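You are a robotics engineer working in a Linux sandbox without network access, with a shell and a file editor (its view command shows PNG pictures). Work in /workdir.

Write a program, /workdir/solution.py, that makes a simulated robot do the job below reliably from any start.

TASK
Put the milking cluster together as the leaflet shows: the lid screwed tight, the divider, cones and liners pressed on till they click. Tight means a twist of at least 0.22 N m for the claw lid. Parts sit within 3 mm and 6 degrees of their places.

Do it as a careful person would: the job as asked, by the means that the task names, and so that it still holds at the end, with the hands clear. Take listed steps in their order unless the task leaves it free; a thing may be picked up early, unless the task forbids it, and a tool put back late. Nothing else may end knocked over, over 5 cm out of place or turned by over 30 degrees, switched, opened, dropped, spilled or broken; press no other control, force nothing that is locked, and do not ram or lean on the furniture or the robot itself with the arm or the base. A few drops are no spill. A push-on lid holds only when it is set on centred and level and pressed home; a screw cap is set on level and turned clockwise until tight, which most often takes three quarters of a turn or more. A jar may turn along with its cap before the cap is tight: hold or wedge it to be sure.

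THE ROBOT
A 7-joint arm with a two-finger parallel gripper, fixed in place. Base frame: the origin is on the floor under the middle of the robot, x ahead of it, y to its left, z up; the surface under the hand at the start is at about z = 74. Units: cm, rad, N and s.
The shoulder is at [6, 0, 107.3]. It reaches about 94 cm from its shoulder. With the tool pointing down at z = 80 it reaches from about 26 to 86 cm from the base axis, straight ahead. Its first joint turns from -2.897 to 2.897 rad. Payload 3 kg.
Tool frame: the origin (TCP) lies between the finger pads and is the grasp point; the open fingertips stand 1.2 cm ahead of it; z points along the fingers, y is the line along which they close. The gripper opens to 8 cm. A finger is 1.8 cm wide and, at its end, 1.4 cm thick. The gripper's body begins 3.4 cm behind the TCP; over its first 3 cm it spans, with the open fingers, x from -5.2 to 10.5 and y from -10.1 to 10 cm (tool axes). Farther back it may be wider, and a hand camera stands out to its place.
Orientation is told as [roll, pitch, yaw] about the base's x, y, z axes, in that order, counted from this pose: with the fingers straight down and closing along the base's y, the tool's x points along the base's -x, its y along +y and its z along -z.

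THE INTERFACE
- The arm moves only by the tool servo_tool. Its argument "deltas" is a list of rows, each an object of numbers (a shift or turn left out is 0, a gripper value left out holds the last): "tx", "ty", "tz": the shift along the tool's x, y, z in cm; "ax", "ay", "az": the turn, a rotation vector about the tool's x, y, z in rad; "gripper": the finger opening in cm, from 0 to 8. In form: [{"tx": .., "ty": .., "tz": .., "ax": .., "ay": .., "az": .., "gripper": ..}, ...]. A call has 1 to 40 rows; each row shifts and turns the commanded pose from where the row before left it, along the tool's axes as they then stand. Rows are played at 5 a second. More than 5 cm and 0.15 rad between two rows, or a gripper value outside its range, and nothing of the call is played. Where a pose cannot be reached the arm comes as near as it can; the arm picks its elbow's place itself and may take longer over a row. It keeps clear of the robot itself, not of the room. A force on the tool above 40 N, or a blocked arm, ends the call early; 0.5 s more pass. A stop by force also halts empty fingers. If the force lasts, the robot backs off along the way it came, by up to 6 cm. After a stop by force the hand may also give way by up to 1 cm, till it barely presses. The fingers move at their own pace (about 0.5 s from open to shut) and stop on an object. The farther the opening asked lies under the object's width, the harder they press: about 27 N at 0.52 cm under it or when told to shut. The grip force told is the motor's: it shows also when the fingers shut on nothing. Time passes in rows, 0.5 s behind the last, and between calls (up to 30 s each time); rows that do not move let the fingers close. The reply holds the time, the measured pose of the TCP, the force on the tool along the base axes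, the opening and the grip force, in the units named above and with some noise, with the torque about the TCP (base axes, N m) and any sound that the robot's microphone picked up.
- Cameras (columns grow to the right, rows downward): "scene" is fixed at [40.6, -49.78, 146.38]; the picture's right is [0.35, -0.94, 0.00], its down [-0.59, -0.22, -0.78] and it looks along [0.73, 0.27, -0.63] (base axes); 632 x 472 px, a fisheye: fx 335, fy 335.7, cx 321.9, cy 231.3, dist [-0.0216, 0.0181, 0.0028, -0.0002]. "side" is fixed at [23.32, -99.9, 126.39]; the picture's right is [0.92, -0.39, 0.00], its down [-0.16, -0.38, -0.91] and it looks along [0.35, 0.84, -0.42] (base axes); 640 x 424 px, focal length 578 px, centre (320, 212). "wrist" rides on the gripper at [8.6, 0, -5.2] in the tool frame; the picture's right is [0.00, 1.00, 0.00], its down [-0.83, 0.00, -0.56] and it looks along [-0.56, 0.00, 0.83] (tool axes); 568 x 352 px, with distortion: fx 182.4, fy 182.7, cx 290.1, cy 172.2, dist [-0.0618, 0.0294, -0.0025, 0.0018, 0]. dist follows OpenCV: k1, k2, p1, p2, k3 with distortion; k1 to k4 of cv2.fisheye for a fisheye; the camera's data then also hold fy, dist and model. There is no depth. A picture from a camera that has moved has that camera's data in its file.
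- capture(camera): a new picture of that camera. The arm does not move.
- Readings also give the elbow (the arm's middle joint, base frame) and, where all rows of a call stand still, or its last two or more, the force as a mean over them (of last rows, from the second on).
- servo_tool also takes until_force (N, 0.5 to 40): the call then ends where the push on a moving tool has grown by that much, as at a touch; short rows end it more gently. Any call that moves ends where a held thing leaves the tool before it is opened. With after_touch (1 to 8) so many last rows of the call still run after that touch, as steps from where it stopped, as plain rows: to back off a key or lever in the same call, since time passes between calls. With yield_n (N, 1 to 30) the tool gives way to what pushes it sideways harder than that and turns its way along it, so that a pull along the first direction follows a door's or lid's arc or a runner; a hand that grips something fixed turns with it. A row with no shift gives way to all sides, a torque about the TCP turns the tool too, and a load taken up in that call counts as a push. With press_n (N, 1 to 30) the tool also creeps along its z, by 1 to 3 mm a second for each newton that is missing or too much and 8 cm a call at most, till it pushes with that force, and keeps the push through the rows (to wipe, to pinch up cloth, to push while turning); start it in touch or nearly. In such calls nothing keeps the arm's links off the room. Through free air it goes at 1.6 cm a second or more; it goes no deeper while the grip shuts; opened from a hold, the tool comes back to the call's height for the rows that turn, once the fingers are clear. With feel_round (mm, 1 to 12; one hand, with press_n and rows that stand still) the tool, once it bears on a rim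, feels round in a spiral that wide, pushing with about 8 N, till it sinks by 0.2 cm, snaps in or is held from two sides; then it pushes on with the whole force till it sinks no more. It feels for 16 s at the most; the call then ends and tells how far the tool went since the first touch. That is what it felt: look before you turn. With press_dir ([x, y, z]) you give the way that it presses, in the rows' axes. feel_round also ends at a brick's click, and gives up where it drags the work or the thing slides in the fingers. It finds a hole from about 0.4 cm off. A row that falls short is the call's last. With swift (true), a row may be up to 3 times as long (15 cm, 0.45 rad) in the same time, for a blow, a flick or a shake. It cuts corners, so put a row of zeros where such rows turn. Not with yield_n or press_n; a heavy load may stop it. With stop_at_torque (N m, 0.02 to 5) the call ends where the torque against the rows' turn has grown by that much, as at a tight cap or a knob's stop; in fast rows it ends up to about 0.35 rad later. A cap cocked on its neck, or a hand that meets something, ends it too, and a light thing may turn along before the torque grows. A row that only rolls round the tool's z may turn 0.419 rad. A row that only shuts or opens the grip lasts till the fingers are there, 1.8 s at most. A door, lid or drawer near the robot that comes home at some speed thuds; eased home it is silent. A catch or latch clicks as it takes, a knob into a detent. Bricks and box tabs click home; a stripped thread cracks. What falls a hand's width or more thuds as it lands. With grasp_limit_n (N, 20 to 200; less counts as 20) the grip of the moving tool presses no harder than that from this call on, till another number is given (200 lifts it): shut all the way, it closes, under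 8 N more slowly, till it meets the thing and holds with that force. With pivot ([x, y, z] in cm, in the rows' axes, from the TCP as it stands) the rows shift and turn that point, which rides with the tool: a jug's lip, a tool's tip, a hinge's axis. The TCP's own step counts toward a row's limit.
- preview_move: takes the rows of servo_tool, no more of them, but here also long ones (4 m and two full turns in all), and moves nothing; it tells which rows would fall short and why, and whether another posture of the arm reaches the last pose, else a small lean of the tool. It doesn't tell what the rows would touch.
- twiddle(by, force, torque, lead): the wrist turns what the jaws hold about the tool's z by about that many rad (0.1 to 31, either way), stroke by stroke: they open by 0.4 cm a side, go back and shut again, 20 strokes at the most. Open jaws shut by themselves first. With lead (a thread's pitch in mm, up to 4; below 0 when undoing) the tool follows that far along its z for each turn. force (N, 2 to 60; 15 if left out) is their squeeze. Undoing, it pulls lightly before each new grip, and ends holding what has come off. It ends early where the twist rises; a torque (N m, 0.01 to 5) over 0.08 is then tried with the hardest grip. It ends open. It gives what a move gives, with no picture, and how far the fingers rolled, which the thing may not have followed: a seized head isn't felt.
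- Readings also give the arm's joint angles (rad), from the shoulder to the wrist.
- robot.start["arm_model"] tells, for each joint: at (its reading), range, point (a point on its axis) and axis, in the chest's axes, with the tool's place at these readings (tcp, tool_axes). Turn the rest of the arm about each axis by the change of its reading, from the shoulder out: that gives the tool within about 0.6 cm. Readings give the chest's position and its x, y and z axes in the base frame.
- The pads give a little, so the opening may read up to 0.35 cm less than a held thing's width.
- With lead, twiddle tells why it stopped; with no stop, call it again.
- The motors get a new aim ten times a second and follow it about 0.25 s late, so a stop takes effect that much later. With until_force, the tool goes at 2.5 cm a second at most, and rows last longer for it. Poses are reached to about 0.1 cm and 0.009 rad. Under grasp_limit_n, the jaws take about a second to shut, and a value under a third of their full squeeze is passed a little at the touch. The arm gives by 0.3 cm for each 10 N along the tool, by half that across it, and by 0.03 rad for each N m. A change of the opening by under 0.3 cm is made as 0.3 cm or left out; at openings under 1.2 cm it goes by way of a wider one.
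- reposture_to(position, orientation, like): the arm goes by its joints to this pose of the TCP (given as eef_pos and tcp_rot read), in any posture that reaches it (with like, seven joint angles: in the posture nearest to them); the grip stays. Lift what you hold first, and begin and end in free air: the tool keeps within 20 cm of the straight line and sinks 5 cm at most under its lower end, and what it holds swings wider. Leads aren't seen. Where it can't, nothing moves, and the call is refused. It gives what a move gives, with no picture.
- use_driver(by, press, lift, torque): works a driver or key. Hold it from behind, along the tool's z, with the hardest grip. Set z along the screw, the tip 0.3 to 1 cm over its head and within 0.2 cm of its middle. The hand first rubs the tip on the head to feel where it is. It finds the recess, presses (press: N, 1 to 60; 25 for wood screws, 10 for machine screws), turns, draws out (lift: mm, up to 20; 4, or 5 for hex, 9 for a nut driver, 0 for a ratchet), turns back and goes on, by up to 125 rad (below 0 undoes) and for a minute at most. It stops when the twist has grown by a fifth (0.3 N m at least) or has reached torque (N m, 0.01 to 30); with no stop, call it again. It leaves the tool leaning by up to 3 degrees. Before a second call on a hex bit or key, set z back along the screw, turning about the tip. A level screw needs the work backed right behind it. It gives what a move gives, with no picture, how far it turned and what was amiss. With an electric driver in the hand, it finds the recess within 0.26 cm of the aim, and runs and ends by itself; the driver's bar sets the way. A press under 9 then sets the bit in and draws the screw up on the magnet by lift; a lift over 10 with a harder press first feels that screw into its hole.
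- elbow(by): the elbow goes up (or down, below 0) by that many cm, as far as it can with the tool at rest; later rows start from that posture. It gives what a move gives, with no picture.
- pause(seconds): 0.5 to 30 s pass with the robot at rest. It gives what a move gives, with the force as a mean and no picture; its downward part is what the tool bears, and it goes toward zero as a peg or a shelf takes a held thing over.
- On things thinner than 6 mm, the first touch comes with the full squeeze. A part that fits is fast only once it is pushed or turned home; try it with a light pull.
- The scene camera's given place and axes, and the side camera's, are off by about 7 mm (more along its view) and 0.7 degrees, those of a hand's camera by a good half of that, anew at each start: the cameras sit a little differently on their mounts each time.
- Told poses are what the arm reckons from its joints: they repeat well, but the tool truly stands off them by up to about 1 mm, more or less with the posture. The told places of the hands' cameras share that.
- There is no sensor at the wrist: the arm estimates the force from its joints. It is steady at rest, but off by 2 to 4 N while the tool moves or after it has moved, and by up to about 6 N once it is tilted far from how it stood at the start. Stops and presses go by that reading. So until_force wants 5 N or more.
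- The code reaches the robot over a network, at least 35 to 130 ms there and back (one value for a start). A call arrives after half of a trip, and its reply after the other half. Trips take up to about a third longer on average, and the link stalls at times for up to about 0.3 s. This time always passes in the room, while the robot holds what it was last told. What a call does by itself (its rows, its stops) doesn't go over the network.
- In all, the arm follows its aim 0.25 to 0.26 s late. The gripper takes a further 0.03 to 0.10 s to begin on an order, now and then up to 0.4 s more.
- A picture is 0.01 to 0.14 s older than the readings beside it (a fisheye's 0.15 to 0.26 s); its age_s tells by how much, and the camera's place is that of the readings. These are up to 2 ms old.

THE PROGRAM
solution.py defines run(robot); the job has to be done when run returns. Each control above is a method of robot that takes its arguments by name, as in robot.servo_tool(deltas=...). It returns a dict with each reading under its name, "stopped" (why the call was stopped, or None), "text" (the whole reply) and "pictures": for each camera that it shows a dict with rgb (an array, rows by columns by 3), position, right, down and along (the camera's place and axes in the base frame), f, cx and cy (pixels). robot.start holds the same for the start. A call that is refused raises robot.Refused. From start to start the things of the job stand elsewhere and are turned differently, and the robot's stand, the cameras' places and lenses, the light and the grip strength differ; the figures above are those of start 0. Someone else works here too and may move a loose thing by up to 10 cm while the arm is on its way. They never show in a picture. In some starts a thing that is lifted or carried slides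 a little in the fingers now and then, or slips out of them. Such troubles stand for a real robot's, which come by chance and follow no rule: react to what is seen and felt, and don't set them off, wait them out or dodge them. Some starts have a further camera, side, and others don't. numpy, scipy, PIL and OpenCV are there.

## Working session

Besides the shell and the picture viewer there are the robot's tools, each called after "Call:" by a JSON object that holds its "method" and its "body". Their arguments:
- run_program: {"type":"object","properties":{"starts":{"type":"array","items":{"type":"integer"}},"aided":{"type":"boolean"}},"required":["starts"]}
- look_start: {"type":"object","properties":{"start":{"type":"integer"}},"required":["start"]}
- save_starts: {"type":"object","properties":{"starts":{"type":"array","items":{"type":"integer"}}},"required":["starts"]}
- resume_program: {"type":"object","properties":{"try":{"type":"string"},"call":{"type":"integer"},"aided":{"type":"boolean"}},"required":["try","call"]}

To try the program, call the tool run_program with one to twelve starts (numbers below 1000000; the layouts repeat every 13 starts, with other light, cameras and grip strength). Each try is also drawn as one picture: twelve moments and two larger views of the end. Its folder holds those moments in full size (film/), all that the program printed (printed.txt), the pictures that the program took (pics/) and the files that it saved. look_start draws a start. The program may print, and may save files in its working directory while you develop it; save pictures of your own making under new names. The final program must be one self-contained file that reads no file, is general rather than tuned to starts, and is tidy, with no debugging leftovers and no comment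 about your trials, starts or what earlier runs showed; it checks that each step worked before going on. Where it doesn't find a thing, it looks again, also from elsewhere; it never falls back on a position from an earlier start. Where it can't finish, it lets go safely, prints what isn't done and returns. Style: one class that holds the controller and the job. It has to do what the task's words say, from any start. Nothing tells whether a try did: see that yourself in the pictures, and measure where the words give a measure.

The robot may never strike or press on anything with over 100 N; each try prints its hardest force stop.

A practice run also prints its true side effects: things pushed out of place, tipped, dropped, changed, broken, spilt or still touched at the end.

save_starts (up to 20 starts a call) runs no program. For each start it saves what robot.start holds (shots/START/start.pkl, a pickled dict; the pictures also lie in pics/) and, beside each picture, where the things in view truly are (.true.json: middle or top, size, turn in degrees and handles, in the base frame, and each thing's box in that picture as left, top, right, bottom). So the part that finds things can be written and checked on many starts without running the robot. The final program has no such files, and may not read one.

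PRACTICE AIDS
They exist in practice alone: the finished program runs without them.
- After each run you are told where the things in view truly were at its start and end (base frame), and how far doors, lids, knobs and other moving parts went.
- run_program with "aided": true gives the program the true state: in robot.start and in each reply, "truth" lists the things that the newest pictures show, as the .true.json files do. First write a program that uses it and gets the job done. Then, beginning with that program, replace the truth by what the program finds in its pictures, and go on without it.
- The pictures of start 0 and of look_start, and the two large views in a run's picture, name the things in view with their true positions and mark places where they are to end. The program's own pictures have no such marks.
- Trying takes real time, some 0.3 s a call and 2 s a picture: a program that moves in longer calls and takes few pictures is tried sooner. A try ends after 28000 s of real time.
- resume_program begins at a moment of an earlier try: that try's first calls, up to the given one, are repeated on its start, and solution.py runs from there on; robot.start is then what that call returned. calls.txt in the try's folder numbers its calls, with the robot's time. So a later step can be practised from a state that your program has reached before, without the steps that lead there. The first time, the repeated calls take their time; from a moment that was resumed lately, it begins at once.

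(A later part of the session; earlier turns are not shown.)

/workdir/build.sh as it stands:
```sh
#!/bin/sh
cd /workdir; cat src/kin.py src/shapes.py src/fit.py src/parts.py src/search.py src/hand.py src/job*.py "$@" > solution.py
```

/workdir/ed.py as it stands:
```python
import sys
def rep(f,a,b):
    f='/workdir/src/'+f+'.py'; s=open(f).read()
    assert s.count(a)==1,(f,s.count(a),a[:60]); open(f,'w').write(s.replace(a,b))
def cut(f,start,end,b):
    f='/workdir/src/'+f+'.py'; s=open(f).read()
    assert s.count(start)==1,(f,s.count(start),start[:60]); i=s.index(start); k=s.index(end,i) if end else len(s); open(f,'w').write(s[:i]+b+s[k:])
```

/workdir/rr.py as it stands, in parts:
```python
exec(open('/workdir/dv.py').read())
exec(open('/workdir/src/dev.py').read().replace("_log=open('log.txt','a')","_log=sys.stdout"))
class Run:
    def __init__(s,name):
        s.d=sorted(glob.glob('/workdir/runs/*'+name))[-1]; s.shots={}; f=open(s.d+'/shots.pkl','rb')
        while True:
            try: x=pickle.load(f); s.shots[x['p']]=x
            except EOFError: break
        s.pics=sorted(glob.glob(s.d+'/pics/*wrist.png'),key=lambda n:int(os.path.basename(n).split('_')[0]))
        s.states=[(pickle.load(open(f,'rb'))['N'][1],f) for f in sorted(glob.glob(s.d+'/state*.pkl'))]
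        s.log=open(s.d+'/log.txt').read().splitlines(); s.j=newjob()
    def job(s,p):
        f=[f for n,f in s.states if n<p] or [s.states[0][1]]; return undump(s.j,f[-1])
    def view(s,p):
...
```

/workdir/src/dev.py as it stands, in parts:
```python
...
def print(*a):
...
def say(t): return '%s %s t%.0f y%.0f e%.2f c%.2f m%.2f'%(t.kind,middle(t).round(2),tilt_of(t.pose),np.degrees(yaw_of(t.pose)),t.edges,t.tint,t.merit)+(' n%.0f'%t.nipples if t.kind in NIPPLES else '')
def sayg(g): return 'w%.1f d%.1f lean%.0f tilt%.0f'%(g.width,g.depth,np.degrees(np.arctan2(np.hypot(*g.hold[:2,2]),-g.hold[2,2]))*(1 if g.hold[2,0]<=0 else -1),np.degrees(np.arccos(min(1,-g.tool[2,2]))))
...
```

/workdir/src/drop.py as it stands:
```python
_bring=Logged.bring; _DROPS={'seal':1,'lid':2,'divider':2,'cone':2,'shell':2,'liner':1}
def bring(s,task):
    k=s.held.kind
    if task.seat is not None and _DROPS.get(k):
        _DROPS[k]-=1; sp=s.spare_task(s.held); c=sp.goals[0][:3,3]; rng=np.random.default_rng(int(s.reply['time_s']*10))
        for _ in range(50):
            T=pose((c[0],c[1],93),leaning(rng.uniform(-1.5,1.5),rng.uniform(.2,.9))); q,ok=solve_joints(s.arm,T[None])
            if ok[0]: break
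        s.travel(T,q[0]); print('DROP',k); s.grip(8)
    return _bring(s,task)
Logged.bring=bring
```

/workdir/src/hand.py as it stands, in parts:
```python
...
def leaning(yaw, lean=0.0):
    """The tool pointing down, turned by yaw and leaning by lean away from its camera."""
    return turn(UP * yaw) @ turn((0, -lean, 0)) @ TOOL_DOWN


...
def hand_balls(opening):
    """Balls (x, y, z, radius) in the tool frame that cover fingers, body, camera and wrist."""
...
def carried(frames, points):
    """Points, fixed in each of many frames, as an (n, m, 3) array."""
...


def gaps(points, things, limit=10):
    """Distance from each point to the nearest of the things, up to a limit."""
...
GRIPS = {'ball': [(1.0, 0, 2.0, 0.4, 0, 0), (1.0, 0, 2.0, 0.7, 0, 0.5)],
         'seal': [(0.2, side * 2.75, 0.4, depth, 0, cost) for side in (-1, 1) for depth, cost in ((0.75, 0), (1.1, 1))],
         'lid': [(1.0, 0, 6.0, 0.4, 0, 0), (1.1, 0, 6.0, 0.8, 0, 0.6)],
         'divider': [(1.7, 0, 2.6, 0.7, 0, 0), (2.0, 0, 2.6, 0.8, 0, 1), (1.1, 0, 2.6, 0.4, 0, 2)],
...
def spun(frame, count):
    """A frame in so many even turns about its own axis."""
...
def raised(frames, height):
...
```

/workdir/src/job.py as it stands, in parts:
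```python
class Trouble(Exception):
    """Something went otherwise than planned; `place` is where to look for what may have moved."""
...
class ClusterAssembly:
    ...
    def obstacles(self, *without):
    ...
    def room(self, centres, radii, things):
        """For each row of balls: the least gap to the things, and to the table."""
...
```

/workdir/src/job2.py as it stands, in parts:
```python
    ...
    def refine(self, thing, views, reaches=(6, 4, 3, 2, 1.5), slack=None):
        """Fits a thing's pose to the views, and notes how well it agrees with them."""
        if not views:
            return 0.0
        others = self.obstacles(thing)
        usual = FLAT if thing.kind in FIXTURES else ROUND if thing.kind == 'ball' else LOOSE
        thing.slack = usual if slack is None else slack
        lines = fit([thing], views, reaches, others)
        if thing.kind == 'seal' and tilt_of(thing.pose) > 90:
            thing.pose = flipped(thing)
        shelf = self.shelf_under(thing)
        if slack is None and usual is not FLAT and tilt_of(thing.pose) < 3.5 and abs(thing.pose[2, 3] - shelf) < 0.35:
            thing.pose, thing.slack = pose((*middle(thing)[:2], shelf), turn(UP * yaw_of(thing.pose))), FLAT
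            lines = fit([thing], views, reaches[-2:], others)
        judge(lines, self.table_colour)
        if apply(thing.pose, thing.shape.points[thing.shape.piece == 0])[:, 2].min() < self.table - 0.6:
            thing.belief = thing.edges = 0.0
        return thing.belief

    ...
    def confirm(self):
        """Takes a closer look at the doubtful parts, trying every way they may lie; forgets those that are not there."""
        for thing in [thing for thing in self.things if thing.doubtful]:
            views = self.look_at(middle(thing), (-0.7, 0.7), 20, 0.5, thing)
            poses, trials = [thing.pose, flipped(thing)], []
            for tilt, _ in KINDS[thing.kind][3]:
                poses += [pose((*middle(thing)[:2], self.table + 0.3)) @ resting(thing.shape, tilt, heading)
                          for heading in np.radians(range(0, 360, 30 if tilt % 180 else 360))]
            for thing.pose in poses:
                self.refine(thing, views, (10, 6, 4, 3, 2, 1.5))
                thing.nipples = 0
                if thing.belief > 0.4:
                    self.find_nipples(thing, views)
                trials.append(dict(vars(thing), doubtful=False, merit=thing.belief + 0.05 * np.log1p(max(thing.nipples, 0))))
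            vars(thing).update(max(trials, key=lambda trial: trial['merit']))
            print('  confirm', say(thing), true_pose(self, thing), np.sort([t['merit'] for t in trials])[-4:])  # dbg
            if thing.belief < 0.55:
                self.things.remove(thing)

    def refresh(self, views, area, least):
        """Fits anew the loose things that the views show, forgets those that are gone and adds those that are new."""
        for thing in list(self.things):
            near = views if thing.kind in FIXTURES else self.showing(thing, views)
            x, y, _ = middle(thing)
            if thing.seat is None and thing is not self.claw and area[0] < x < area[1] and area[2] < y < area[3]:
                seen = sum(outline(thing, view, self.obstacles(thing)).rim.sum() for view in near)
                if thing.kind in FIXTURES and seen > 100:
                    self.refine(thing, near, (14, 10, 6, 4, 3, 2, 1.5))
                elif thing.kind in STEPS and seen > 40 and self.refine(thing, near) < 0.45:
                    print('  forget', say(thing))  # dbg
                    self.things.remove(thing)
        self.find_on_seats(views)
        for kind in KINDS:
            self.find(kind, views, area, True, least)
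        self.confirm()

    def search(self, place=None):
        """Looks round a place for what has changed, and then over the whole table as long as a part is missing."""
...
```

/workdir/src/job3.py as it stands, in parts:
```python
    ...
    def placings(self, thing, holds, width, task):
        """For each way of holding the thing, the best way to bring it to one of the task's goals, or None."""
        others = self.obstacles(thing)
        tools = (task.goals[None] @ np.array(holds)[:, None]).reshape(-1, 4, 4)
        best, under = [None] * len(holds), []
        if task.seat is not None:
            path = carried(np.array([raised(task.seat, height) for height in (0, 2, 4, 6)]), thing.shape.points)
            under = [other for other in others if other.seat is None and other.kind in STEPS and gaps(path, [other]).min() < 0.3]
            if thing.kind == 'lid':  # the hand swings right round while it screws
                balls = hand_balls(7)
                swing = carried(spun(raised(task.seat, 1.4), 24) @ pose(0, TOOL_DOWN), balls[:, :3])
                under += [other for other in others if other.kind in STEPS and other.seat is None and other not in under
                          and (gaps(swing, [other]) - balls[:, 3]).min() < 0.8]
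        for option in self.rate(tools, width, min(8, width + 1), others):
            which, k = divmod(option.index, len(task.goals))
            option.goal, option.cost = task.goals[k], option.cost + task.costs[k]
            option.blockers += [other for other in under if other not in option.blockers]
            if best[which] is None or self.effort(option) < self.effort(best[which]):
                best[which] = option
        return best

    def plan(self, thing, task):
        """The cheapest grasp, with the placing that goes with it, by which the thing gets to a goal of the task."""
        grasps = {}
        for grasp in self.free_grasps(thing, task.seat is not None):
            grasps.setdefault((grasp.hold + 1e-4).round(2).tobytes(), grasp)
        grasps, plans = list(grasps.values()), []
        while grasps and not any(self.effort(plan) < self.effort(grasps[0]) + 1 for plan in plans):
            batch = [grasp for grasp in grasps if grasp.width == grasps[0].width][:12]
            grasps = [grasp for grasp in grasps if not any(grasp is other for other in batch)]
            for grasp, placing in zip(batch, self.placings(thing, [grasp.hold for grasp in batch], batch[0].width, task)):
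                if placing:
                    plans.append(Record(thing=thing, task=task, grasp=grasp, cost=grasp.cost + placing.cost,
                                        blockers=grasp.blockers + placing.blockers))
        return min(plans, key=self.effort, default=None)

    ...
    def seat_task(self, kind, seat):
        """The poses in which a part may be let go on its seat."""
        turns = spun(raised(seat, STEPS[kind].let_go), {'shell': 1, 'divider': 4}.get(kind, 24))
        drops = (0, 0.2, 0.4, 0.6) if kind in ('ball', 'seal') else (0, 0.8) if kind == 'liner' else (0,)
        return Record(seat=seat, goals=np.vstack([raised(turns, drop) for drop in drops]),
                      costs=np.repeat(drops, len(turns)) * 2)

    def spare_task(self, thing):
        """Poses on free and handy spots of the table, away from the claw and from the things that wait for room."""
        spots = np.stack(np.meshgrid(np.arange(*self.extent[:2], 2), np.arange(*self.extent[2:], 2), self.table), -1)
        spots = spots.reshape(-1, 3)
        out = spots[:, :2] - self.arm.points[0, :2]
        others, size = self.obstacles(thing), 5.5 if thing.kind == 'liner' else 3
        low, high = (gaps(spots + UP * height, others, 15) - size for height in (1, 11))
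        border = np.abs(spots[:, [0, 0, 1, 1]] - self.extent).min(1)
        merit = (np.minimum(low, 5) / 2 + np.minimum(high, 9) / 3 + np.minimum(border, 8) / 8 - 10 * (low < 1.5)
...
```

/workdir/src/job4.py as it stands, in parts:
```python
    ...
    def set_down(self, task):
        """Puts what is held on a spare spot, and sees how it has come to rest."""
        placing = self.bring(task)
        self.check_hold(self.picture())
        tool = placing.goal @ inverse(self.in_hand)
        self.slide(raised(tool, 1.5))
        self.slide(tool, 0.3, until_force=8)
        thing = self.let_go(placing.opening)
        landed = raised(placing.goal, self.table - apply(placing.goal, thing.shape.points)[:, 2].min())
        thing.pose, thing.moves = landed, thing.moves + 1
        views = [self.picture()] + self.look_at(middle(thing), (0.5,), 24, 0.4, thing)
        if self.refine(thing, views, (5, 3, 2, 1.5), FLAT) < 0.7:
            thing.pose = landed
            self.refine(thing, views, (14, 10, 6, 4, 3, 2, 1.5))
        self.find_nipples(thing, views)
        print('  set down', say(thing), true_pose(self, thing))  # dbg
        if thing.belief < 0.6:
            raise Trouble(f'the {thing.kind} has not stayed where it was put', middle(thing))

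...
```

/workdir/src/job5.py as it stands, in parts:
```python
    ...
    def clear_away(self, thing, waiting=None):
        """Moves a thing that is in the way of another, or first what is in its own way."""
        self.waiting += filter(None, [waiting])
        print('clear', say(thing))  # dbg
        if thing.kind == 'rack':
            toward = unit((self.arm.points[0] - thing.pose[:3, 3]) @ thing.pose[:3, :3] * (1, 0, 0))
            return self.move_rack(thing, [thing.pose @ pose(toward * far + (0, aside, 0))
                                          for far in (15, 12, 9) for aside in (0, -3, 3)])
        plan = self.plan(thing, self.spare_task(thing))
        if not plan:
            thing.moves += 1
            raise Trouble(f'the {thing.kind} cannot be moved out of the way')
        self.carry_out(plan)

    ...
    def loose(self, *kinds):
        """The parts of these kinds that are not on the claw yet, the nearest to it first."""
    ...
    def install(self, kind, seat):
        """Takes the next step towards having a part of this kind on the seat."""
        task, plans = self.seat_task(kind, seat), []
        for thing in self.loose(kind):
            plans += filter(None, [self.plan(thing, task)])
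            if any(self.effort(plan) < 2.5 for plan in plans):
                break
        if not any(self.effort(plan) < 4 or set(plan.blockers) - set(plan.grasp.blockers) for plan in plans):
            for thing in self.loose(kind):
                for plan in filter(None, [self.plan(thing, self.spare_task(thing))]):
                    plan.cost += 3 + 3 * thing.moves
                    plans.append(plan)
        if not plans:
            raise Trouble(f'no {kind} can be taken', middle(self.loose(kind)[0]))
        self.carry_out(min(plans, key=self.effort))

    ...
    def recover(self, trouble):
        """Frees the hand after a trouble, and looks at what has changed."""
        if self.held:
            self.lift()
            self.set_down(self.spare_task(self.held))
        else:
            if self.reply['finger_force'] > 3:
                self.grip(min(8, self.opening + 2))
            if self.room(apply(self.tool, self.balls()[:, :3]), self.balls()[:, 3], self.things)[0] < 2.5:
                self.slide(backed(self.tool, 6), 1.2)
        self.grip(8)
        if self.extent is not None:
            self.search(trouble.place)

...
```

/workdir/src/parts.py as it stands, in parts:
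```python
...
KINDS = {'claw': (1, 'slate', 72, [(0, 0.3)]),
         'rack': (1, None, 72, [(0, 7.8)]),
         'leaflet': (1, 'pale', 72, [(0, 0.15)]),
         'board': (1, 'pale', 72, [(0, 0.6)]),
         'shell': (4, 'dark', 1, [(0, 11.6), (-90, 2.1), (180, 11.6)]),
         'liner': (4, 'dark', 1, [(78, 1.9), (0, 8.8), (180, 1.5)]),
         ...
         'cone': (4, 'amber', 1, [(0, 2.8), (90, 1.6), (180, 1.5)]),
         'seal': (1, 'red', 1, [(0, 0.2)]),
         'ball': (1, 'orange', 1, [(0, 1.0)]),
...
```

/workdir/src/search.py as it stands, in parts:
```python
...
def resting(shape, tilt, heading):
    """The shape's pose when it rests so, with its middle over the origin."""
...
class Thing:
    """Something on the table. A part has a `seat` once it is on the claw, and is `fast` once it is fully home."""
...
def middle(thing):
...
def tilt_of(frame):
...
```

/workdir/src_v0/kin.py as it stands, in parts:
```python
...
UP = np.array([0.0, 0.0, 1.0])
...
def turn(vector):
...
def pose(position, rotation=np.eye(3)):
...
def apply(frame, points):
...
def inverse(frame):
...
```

View /workdir/v/a.png

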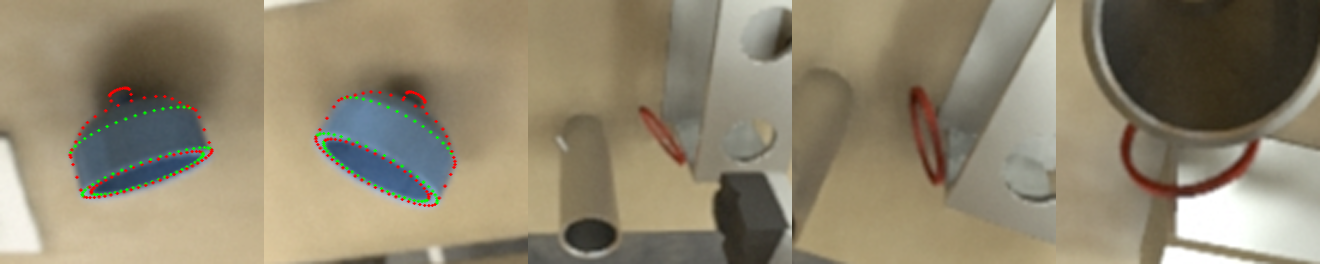

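```bash
cd /workdir && cat > p5.py <<'E'
from ed import *
cut('job3',"    def spare_task(self",None,'''    def spare_spots(self, thing, count):
        """Free and handy spots of the table with their costs, away from the claw and from things that wait for room."""
        spots = np.stack(np.meshgrid(np.arange(*self.extent[:2], 2), np.arange(*self.extent[2:], 2), self.table), -1)
        spots = spots.reshape(-1, 3)
        others, size = self.obstacles(thing), 5.5 if thing.kind == 'liner' else 3
        low, high = (gaps(spots + UP * height, others, 15) - size for height in (1, 11))
        border = np.abs(spots[:, [0, 0, 1, 1]] - self.extent).min(1)
        merit = (np.minimum(low, 5) / 2 + np.minimum(high, 9) / 3 + np.minimum(border, 8) / 6 - 10 * (low < 1.5)
                 - ((np.linalg.norm((spots - self.arm.points[0])[:, :2], axis=1) - 60) / 10) ** 2
                 - np.linalg.norm(spots - middle(thing), axis=1) / 60)
        for other in [self.claw, *self.waiting]:
            merit -= np.maximum(0, 12 + other.shape.reach - np.linalg.norm((spots - middle(other))[:, :2], axis=1)) / 2
        best = merit.max()
        for _ in range(count):
            k = merit.argmax()
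            yield spots[k], (best - merit[k]) / 2
            merit[np.linalg.norm(spots - spots[k], axis=1) < 7] = -np.inf

    def spare_task(self, thing):
        """The poses in which a part may be put down on a spare spot: upright, or a liner with its mouth to the robot."""
        goals, costs = [], []
        for spot, cost in self.spare_spots(thing, 6):
            if thing.kind == 'liner':
                for off in np.radians((0, -45, 45, -90, 90)):
                    heading = np.arctan2(*(self.arm.points[0] - spot)[1::-1]) + off
                    goals += list(spun(pose(spot) @ resting(thing.shape, 78, heading), 2))
                    costs += [cost + abs(off) / 2] * 2
            else:
                for drop in (0, 0.5, 1) if thing.kind == 'seal' else (0,):
                    goals += list(spun(pose(spot + UP * drop), 12))
                    costs += [cost + drop] * 12
        return Record(seat=None, goals=lambda hold: (raised(np.array(goals), 0.15), np.array(costs)))

    def righting_task(self, thing):
        """For a toppled part that cannot be stood up in one move: to let it go just over the table, nearly upright."""
        spots = list(self.spare_spots(thing, 2))
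        rotations = [leaning(yaw, lean) @ turn((roll, 0, 0)) for yaw in np.arange(6) * np.pi / 3
                     for lean in np.arange(-1, 1.01, 0.125) for roll in (0, -0.5, 0.5)]
        tools = np.array([pose(spot, rotation) for spot, _ in spots for rotation in rotations])
        balls = hand_balls(8)
        hand = (carried(tools, balls[:, :3])[..., 2] - balls[:, 3]).min(1) - 0.6

        def goals(hold):
            poses = tools @ inverse(hold)
            part = carried(poses, thing.shape.points[::3])[..., 2].min(1) - 0.15
            poses[:, 2, 3] += self.table - np.minimum(hand, part)
            tilts = np.arccos(np.clip(np.abs(poses[:, 2, 2]) if thing.kind == 'seal' else poses[:, 2, 2], -1, 1))
            return poses, 5 * tilts + 0.7 * np.maximum(0, part - hand) + np.repeat([cost for _, cost in spots], len(rotations))
        return Record(seat=None, goals=goals)

    def spare_plan(self, thing):
        plan = self.plan(thing, self.spare_task(thing))
        if not plan and thing.kind != 'liner' and tilt_of(thing.pose) > 30:
            return self.plan(thing, self.righting_task(thing))
        return plan
''')
rep('job3',"""        return Record(seat=seat, goals=np.vstack([raised(turns, drop) for drop in drops]),
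                      costs=np.repeat(drops, len(turns)) * 2)""","""        goals = np.vstack([raised(turns, drop) for drop in drops]), np.repeat(drops, len(turns)) * 2
        return Record(seat=seat, goals=lambda hold: goals)""")
rep('job3',"        tools = (task.goals[None] @ np.array(holds)[:, None]).reshape(-1, 4, 4)\n","""        goals, costs = map(np.array, zip(*map(task.goals, holds)))
        tools = (goals @ np.array(holds)[:, None]).reshape(-1, 4, 4)
""")
rep('job3',"divmod(option.index, len(task.goals))","divmod(option.index, goals.shape[1])")
rep('job3',"task.goals[k], option.cost + task.costs[k]","goals[which, k], option.cost + costs[which, k]")
rep('job3',"grasps.setdefault((grasp.hold + 1e-4).round(2).tobytes(), grasp)","grasps.setdefault((grasp.hold[slice(2, 3) if task.seat is None else ...] + 1e-4).round(2).tobytes(), grasp)")
rep('job5',"        plan = self.plan(thing, self.spare_task(thing))\n","        plan = self.spare_plan(thing)\n")
rep('job5',"filter(None, [self.plan(thing, self.spare_task(thing))])","filter(None, [self.spare_plan(thing)])")
rep('job5',"            self.set_down(self.spare_task(self.held))\n","""            upright = self.spare_task(self.held)
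            placing = self.placings(self.held, [inverse(self.in_hand)], self.width, upright)[0]
            self.set_down(upright if placing and not placing.blockers else self.righting_task(self.held))
""")
rep('job4',"        self.refine(thing, views, (14, 10, 6, 4, 3, 2, 1.5))\n        self.find_nipples","        self.refine(thing, views, (14, 10, 6, 4, 3, 2, 1.5))\n        self.find_nipples") if 0 else None
rep('job4',"            raise Trouble(f'the {thing.kind} has not stayed where it was put', middle(thing))","            self.things.remove(thing)\n            self.search(landed[:3, 3])")
rep('job2',"            print('  confirm', say(thing)","            self.refine(thing, views)\n            print('  confirm', say(thing)")
rep('job2',"            if thing.belief < 0.55:\n","            if thing.belief < (0.55 if KINDS[thing.kind][1] == 'dark' else 0.42):\n")
rep('job2',"self.refine(thing, near) < 0.45:","self.refine(thing, near) < 0.42:")
rep('parts',"'seal': (1, 'red', 1, [(0, 0.2)])","'seal': (1, 'red', 1, [(0, 0.2), (100, 5.4)])")
rep('hand',"for depth, cost in ((0.75, 0), (1.1, 1))],","for depth, cost in ((0.75, 0), (1.1, 1))]\n         + [(0.2, 0, 0.4, 2.75, 90, 2)],")
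rep('job2',"tilt_of(thing.pose) > 90:\n            thing.pose = flipped","tilt_of(thing.pose) > 90:\n            thing.pose = flipped")
E
python3 p5.py && ./build.sh src/dev.py src/drop.py && cat > t5.py <<'E'
exec(open('rr.py').read())
R=Run('028_start36'); j=R.job(61)
def show(t):
    t0=time.time(); p=j.spare_plan(t); o=''
    if p: q=j.placings(t,[p.grasp.hold],p.grasp.width,p.task)[0]; o='cost %.1f %s %s -> tilt %.0f drop %.1f'%(p.cost,sayg(p.grasp),[b.kind for b in p.blockers],tilt_of(q.goal),apply(q.goal,t.shape.points)[:,2].min()-74)
    print(t.kind,round(tilt_of(t.pose)),o,'%.0fs'%(time.time()-t0))
t=j.loose('lid')[0]; show(t); j.things.remove(t)
for kind,tilt in (('lid',146),('divider',180),('divider',100),('cone',180),('cone',103),('cone',76),('shell',-90),('shell',180),('seal',100),('liner',180)):
    t=Thing(kind,j.shapes[kind],pose((52,14,74))@resting(j.shapes[kind],tilt,1.)); j.things.append(t); show(t); j.things.remove(t)
E
python3 t5.py
```

```text
lid 145 cost 8.9 w6.0 d0.8 lean-120 tilt36 [] -> tilt 63 drop 0.2 16s
lid 146 cost 8.0 w6.0 d0.4 lean112 tilt41 [] -> tilt 83 drop 0.2 18s
divider 180 cost 13.4 w2.6 d0.4 lean-160 tilt20 [] -> tilt 117 drop 0.2 3s
divider 100 cost 5.5 w2.6 d0.7 lean-80 tilt22 [] -> tilt 30 drop 0.1 7s
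cone 180 cost 12.7 w3.6 d0.3 lean136 tilt44 [] -> tilt 115 drop 0.2 6s
cone 103 cost 5.7 w2.7 d0.7 lean-80 tilt25 [] -> tilt 23 drop 0.2 14s
cone 76 cost 1.7 w2.7 d0.7 lean-56 tilt27 [] -> tilt 0 drop 0.2 1s
shell 90 cost 1.4 w4.3 d0.0 lean56 tilt34 [] -> tilt 0 drop 0.2 1s
shell 180  0s
seal 100 cost 2.1 w0.4 d0.8 lean136 tilt40 [] -> tilt 179 drop 1.2 6s
liner 180 cost 6.2 w2.8 d0.6 lean-136 tilt44 [] -> tilt 78 drop 0.2 1s
```

```bash
cd /workdir && ls && wc -l src/*.py && cat build.sh
```

```text
P.pkl
all.sh
base.py
build.sh
c1.py
d1.py
d2.py
d3.py
d4.py
d5.py
d6.py
d7.py
dv.py
e.py
ed.py
geo.py
last.py
lg.sh
lib.py
m1.py
m2.py
m3.py
m4.py
mosaic.py
mv.py
off.py
p1.py
p2.py
p3.py
p4.py
p5.py
pics
pv.py
rr.py
runs
sets.pkl
shots
solution.py
src
src_v0
start0
t1.py
t2.py
t3.py
t4.py
t5.py
t6.py
tr.py
tt.py
v
   48 src/dev.py
   11 src/drop.py
   87 src/explore.py
  165 src/fit.py
  105 src/hand.py
  147 src/job.py
  196 src/job2.py
  164 src/job3.py
  156 src/job4.py
  305 src/job5.py
   96 src/kin.py
   80 src/parts.py
  171 src/search.py
   89 src/shapes.py
 1820 total
#!/bin/sh
cd /workdir; cat src/kin.py src/shapes.py src/fit.py src/parts.py src/search.py src/hand.py src/job*.py "$@" > solution.py
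```

```bash
cd /workdir && cat src/job3.py
```

```text
    # ------------------------------------------------------------ planning

    def movable(self, thing):
        return thing.kind in (*STEPS, 'rack') and thing.seat is None and thing.moves < 4 and thing not in self.waiting

    def rate(self, tools, width, opening, things):
        """Rates tool poses for taking or leaving a thing: the open hand goes along its axis, the shut one straight up.

        Gives those that can be used, each with a cost and with the movable things that are in its way."""
        wide, shut = hand_balls(opening), hand_balls(width + 0.6)
        index, joints, _ = self.reachable(tools, wide, [thing for thing in things if not self.movable(thing)], 0.08)
        if not len(index):
            return []
        tools = tools[index]
        back, usable = solve_joints(self.arm, backed(tools, HOVER), joints, 12)
        above, lifted = solve_joints(self.arm, raised(tools, HOVER), joints, 12)
        sweeps = [(wide, backed(tools, away)) for away in (0, 1.5, 4, HOVER)] + [(shut, raised(tools, up)) for up in (0, 2.5, 6)]
        centres = np.hstack([carried(frames, balls[:, :3]) for balls, frames in sweeps])
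        radii = np.concatenate([balls[:, 3] for balls, _ in sweeps])
        wanted = np.where(radii > 1.35, 1.5, 0.7)
        tightness = np.maximum(0, wanted + radii + self.table - centres[..., 2])[:, radii > 1.35].max(1)
        usable &= lifted
        blockers = [[] for _ in index]
        for thing in things:
            room = gaps(centres, [thing], 6.5) - radii
            hit = room.min(1) < (0.15 if self.movable(thing) else 0.05)
            tightness = np.maximum(tightness, (wanted - room).max(1) * ~hit)
            usable &= ~hit | self.movable(thing)
            for k in np.flatnonzero(hit):
                blockers[k].append(thing)
        strain = sum(np.maximum(0, 0.35 - np.minimum(q - self.arm.low, self.arm.high - q)).sum(1) for q in (joints, back))
        cost = 1.2 * tightness + 1.5 * (1 + tools[:, 2, 2]) + strain + 0.1 * np.abs(back - self.joints).max(1)
        return [Record(index=index[k], tool=tools[k], cost=cost[k], blockers=blockers[k], back=back[k], above=above[k],
                       opening=opening) for k in np.flatnonzero(usable)]

    def effort(self, option):
        """An option's cost, with that of moving things out of its way."""
        return option.cost + sum(4 + 2 * thing.moves + 3 * (thing.kind == 'rack') for thing in option.blockers)

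    def free_grasps(self, thing, exact):
        """The usable grasps of a thing, the best first."""
        found, every = [], grasps_of(thing, exact)
        for width in {grasp.width for grasp in every}:
            grasps = [grasp for grasp in every if grasp.width == width]
            tools = np.array([grasp.tool for grasp in grasps])
            for spare in (2.0, 1.0):
                opening = min(8, width + spare)
                balls = [(hand_balls(opening), away) for away in (0, 1.5, 4)] + [(hand_balls(width + 0.6), 0)]
                fits = np.flatnonzero(np.min([self.room(carried(backed(tools, away), each[:, :3]), each[:, 3], [thing])[0]
                                              for each, away in balls], 0) > 0.05)
                for option in self.rate(tools[fits], width, opening, self.obstacles(thing)):
                    grasp = grasps[fits[option.index]]
                    option.cost += grasp.cost + (2 - spare) * 0.7 + min(thing.failures, 2) * self.dice.random()
                    found.append(Record(**{**vars(grasp), **vars(option)}))
        return sorted(found, key=self.effort)

    def placings(self, thing, holds, width, task):
        """For each way of holding the thing, the best way to bring it to one of the task's goals, or None."""
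        others = self.obstacles(thing)
        goals, costs = map(np.array, zip(*map(task.goals, holds)))
        tools = (goals @ np.array(holds)[:, None]).reshape(-1, 4, 4)
        best, under = [None] * len(holds), []
        if task.seat is not None:
            path = carried(np.array([raised(task.seat, height) for height in (0, 2, 4, 6)]), thing.shape.points)
            under = [other for other in others if other.seat is None and other.kind in STEPS and gaps(path, [other]).min() < 0.3]
            if thing.kind == 'lid':  # the hand swings right round while it screws
                balls = hand_balls(7)
                swing = carried(spun(raised(task.seat, 1.4), 24) @ pose(0, TOOL_DOWN), balls[:, :3])
                under += [other for other in others if other.kind in STEPS and other.seat is None and other not in under
                          and (gaps(swing, [other]) - balls[:, 3]).min() < 0.8]
        for option in self.rate(tools, width, min(8, width + 1), others):
            which, k = divmod(option.index, goals.shape[1])
            option.goal, option.cost = goals[which, k], option.cost + costs[which, k]
            option.blockers += [other for other in under if other not in option.blockers]
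            if best[which] is None or self.effort(option) < self.effort(best[which]):
                best[which] = option
        return best

    def plan(self, thing, task):
        """The cheapest grasp, with the placing that goes with it, by which the thing gets to a goal of the task."""
        grasps = {}
        for grasp in self.free_grasps(thing, task.seat is not None):
            grasps.setdefault((grasp.hold[slice(2, 3) if task.seat is None else ...] + 1e-4).round(2).tobytes(), grasp)
        grasps, plans = list(grasps.values()), []
        while grasps and not any(self.effort(plan) < self.effort(grasps[0]) + 1 for plan in plans):
            batch = [grasp for grasp in grasps if grasp.width == grasps[0].width][:12]
            grasps = [grasp for grasp in grasps if not any(grasp is other for other in batch)]
            for grasp, placing in zip(batch, self.placings(thing, [grasp.hold for grasp in batch], batch[0].width, task)):
                if placing:
                    plans.append(Record(thing=thing, task=task, grasp=grasp, cost=grasp.cost + placing.cost,
                                        blockers=grasp.blockers + placing.blockers))
        return min(plans, key=self.effort, default=None)

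    def seats(self, kind):
        step = STEPS[kind]
        return [self.claw.pose @ pose(place + UP * step.home, turn(UP * np.pi)) for place in step.places]

    def free_seats(self, kind):
        taken = [thing.seat for thing in self.things if thing.kind == kind and thing.seat is not None]
        return [seat for seat in self.seats(kind) if not any(np.allclose(seat, other) for other in taken)]

    def seat_task(self, kind, seat):
        """The poses in which a part may be let go on its seat."""
        turns = spun(raised(seat, STEPS[kind].let_go), {'shell': 1, 'divider': 4}.get(kind, 24))
        drops = (0, 0.2, 0.4, 0.6) if kind in ('ball', 'seal') else (0, 0.8) if kind == 'liner' else (0,)
        goals = np.vstack([raised(turns, drop) for drop in drops]), np.repeat(drops, len(turns)) * 2
        return Record(seat=seat, goals=lambda hold: goals)

    def spare_spots(self, thing, count):
        """Free and handy spots of the table with their costs, away from the claw and from things that wait for room."""
        spots = np.stack(np.meshgrid(np.arange(*self.extent[:2], 2), np.arange(*self.extent[2:], 2), self.table), -1)
        spots = spots.reshape(-1, 3)
        others, size = self.obstacles(thing), 5.5 if thing.kind == 'liner' else 3
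        low, high = (gaps(spots + UP * height, others, 15) - size for height in (1, 11))
        border = np.abs(spots[:, [0, 0, 1, 1]] - self.extent).min(1)
        merit = (np.minimum(low, 5) / 2 + np.minimum(high, 9) / 3 + np.minimum(border, 8) / 6 - 10 * (low < 1.5)
                 - ((np.linalg.norm((spots - self.arm.points[0])[:, :2], axis=1) - 60) / 10) ** 2
                 - np.linalg.norm(spots - middle(thing), axis=1) / 60)
        for other in [self.claw, *self.waiting]:
            merit -= np.maximum(0, 12 + other.shape.reach - np.linalg.norm((spots - middle(other))[:, :2], axis=1)) / 2
        best = merit.max()
        for _ in range(count):
            k = merit.argmax()
            yield spots[k], (best - merit[k]) / 2
            merit[np.linalg.norm(spots - spots[k], axis=1) < 7] = -np.inf

    def spare_task(self, thing):
        """The poses in which a part may be put down on a spare spot: upright, or a liner with its mouth to the robot."""
        goals, costs = [], []
        for spot, cost in self.spare_spots(thing, 6):
            if thing.kind == 'liner':
                for off in np.radians((0, -45, 45, -90, 90)):
                    heading = np.arctan2(*(self.arm.points[0] - spot)[1::-1]) + off
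                    goals += list(spun(pose(spot) @ resting(thing.shape, 78, heading), 2))
                    costs += [cost + abs(off) / 2] * 2
            else:
                for drop in (0, 0.5, 1) if thing.kind == 'seal' else (0,):
                    goals += list(spun(pose(spot + UP * drop), 12))
                    costs += [cost + drop] * 12
        return Record(seat=None, goals=lambda hold: (raised(np.array(goals), 0.15), np.array(costs)))

    def righting_task(self, thing):
        """For a toppled part that cannot be stood up in one move: to let it go just over the table, nearly upright."""
        spots = list(self.spare_spots(thing, 2))
        rotations = [leaning(yaw, lean) @ turn((roll, 0, 0)) for yaw in np.arange(6) * np.pi / 3
                     for lean in np.arange(-1, 1.01, 0.125) for roll in (0, -0.5, 0.5)]
        tools = np.array([pose(spot, rotation) for spot, _ in spots for rotation in rotations])
        balls = hand_balls(8)
        hand = (carried(tools, balls[:, :3])[..., 2] - balls[:, 3]).min(1) - 0.6

        def goals(hold):
            poses = tools @ inverse(hold)
            part = carried(poses, thing.shape.points[::3])[..., 2].min(1) - 0.15
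            poses[:, 2, 3] += self.table - np.minimum(hand, part)
            tilts = np.arccos(np.clip(np.abs(poses[:, 2, 2]) if thing.kind == 'seal' else poses[:, 2, 2], -1, 1))
            return poses, 5 * tilts + 0.7 * np.maximum(0, part - hand) + np.repeat([cost for _, cost in spots], len(rotations))
        return Record(seat=None, goals=goals)

    def spare_plan(self, thing):
        plan = self.plan(thing, self.spare_task(thing))
        if not plan and thing.kind != 'liner' and tilt_of(thing.pose) > 30:
            return self.plan(thing, self.righting_task(thing))
        return plan
```

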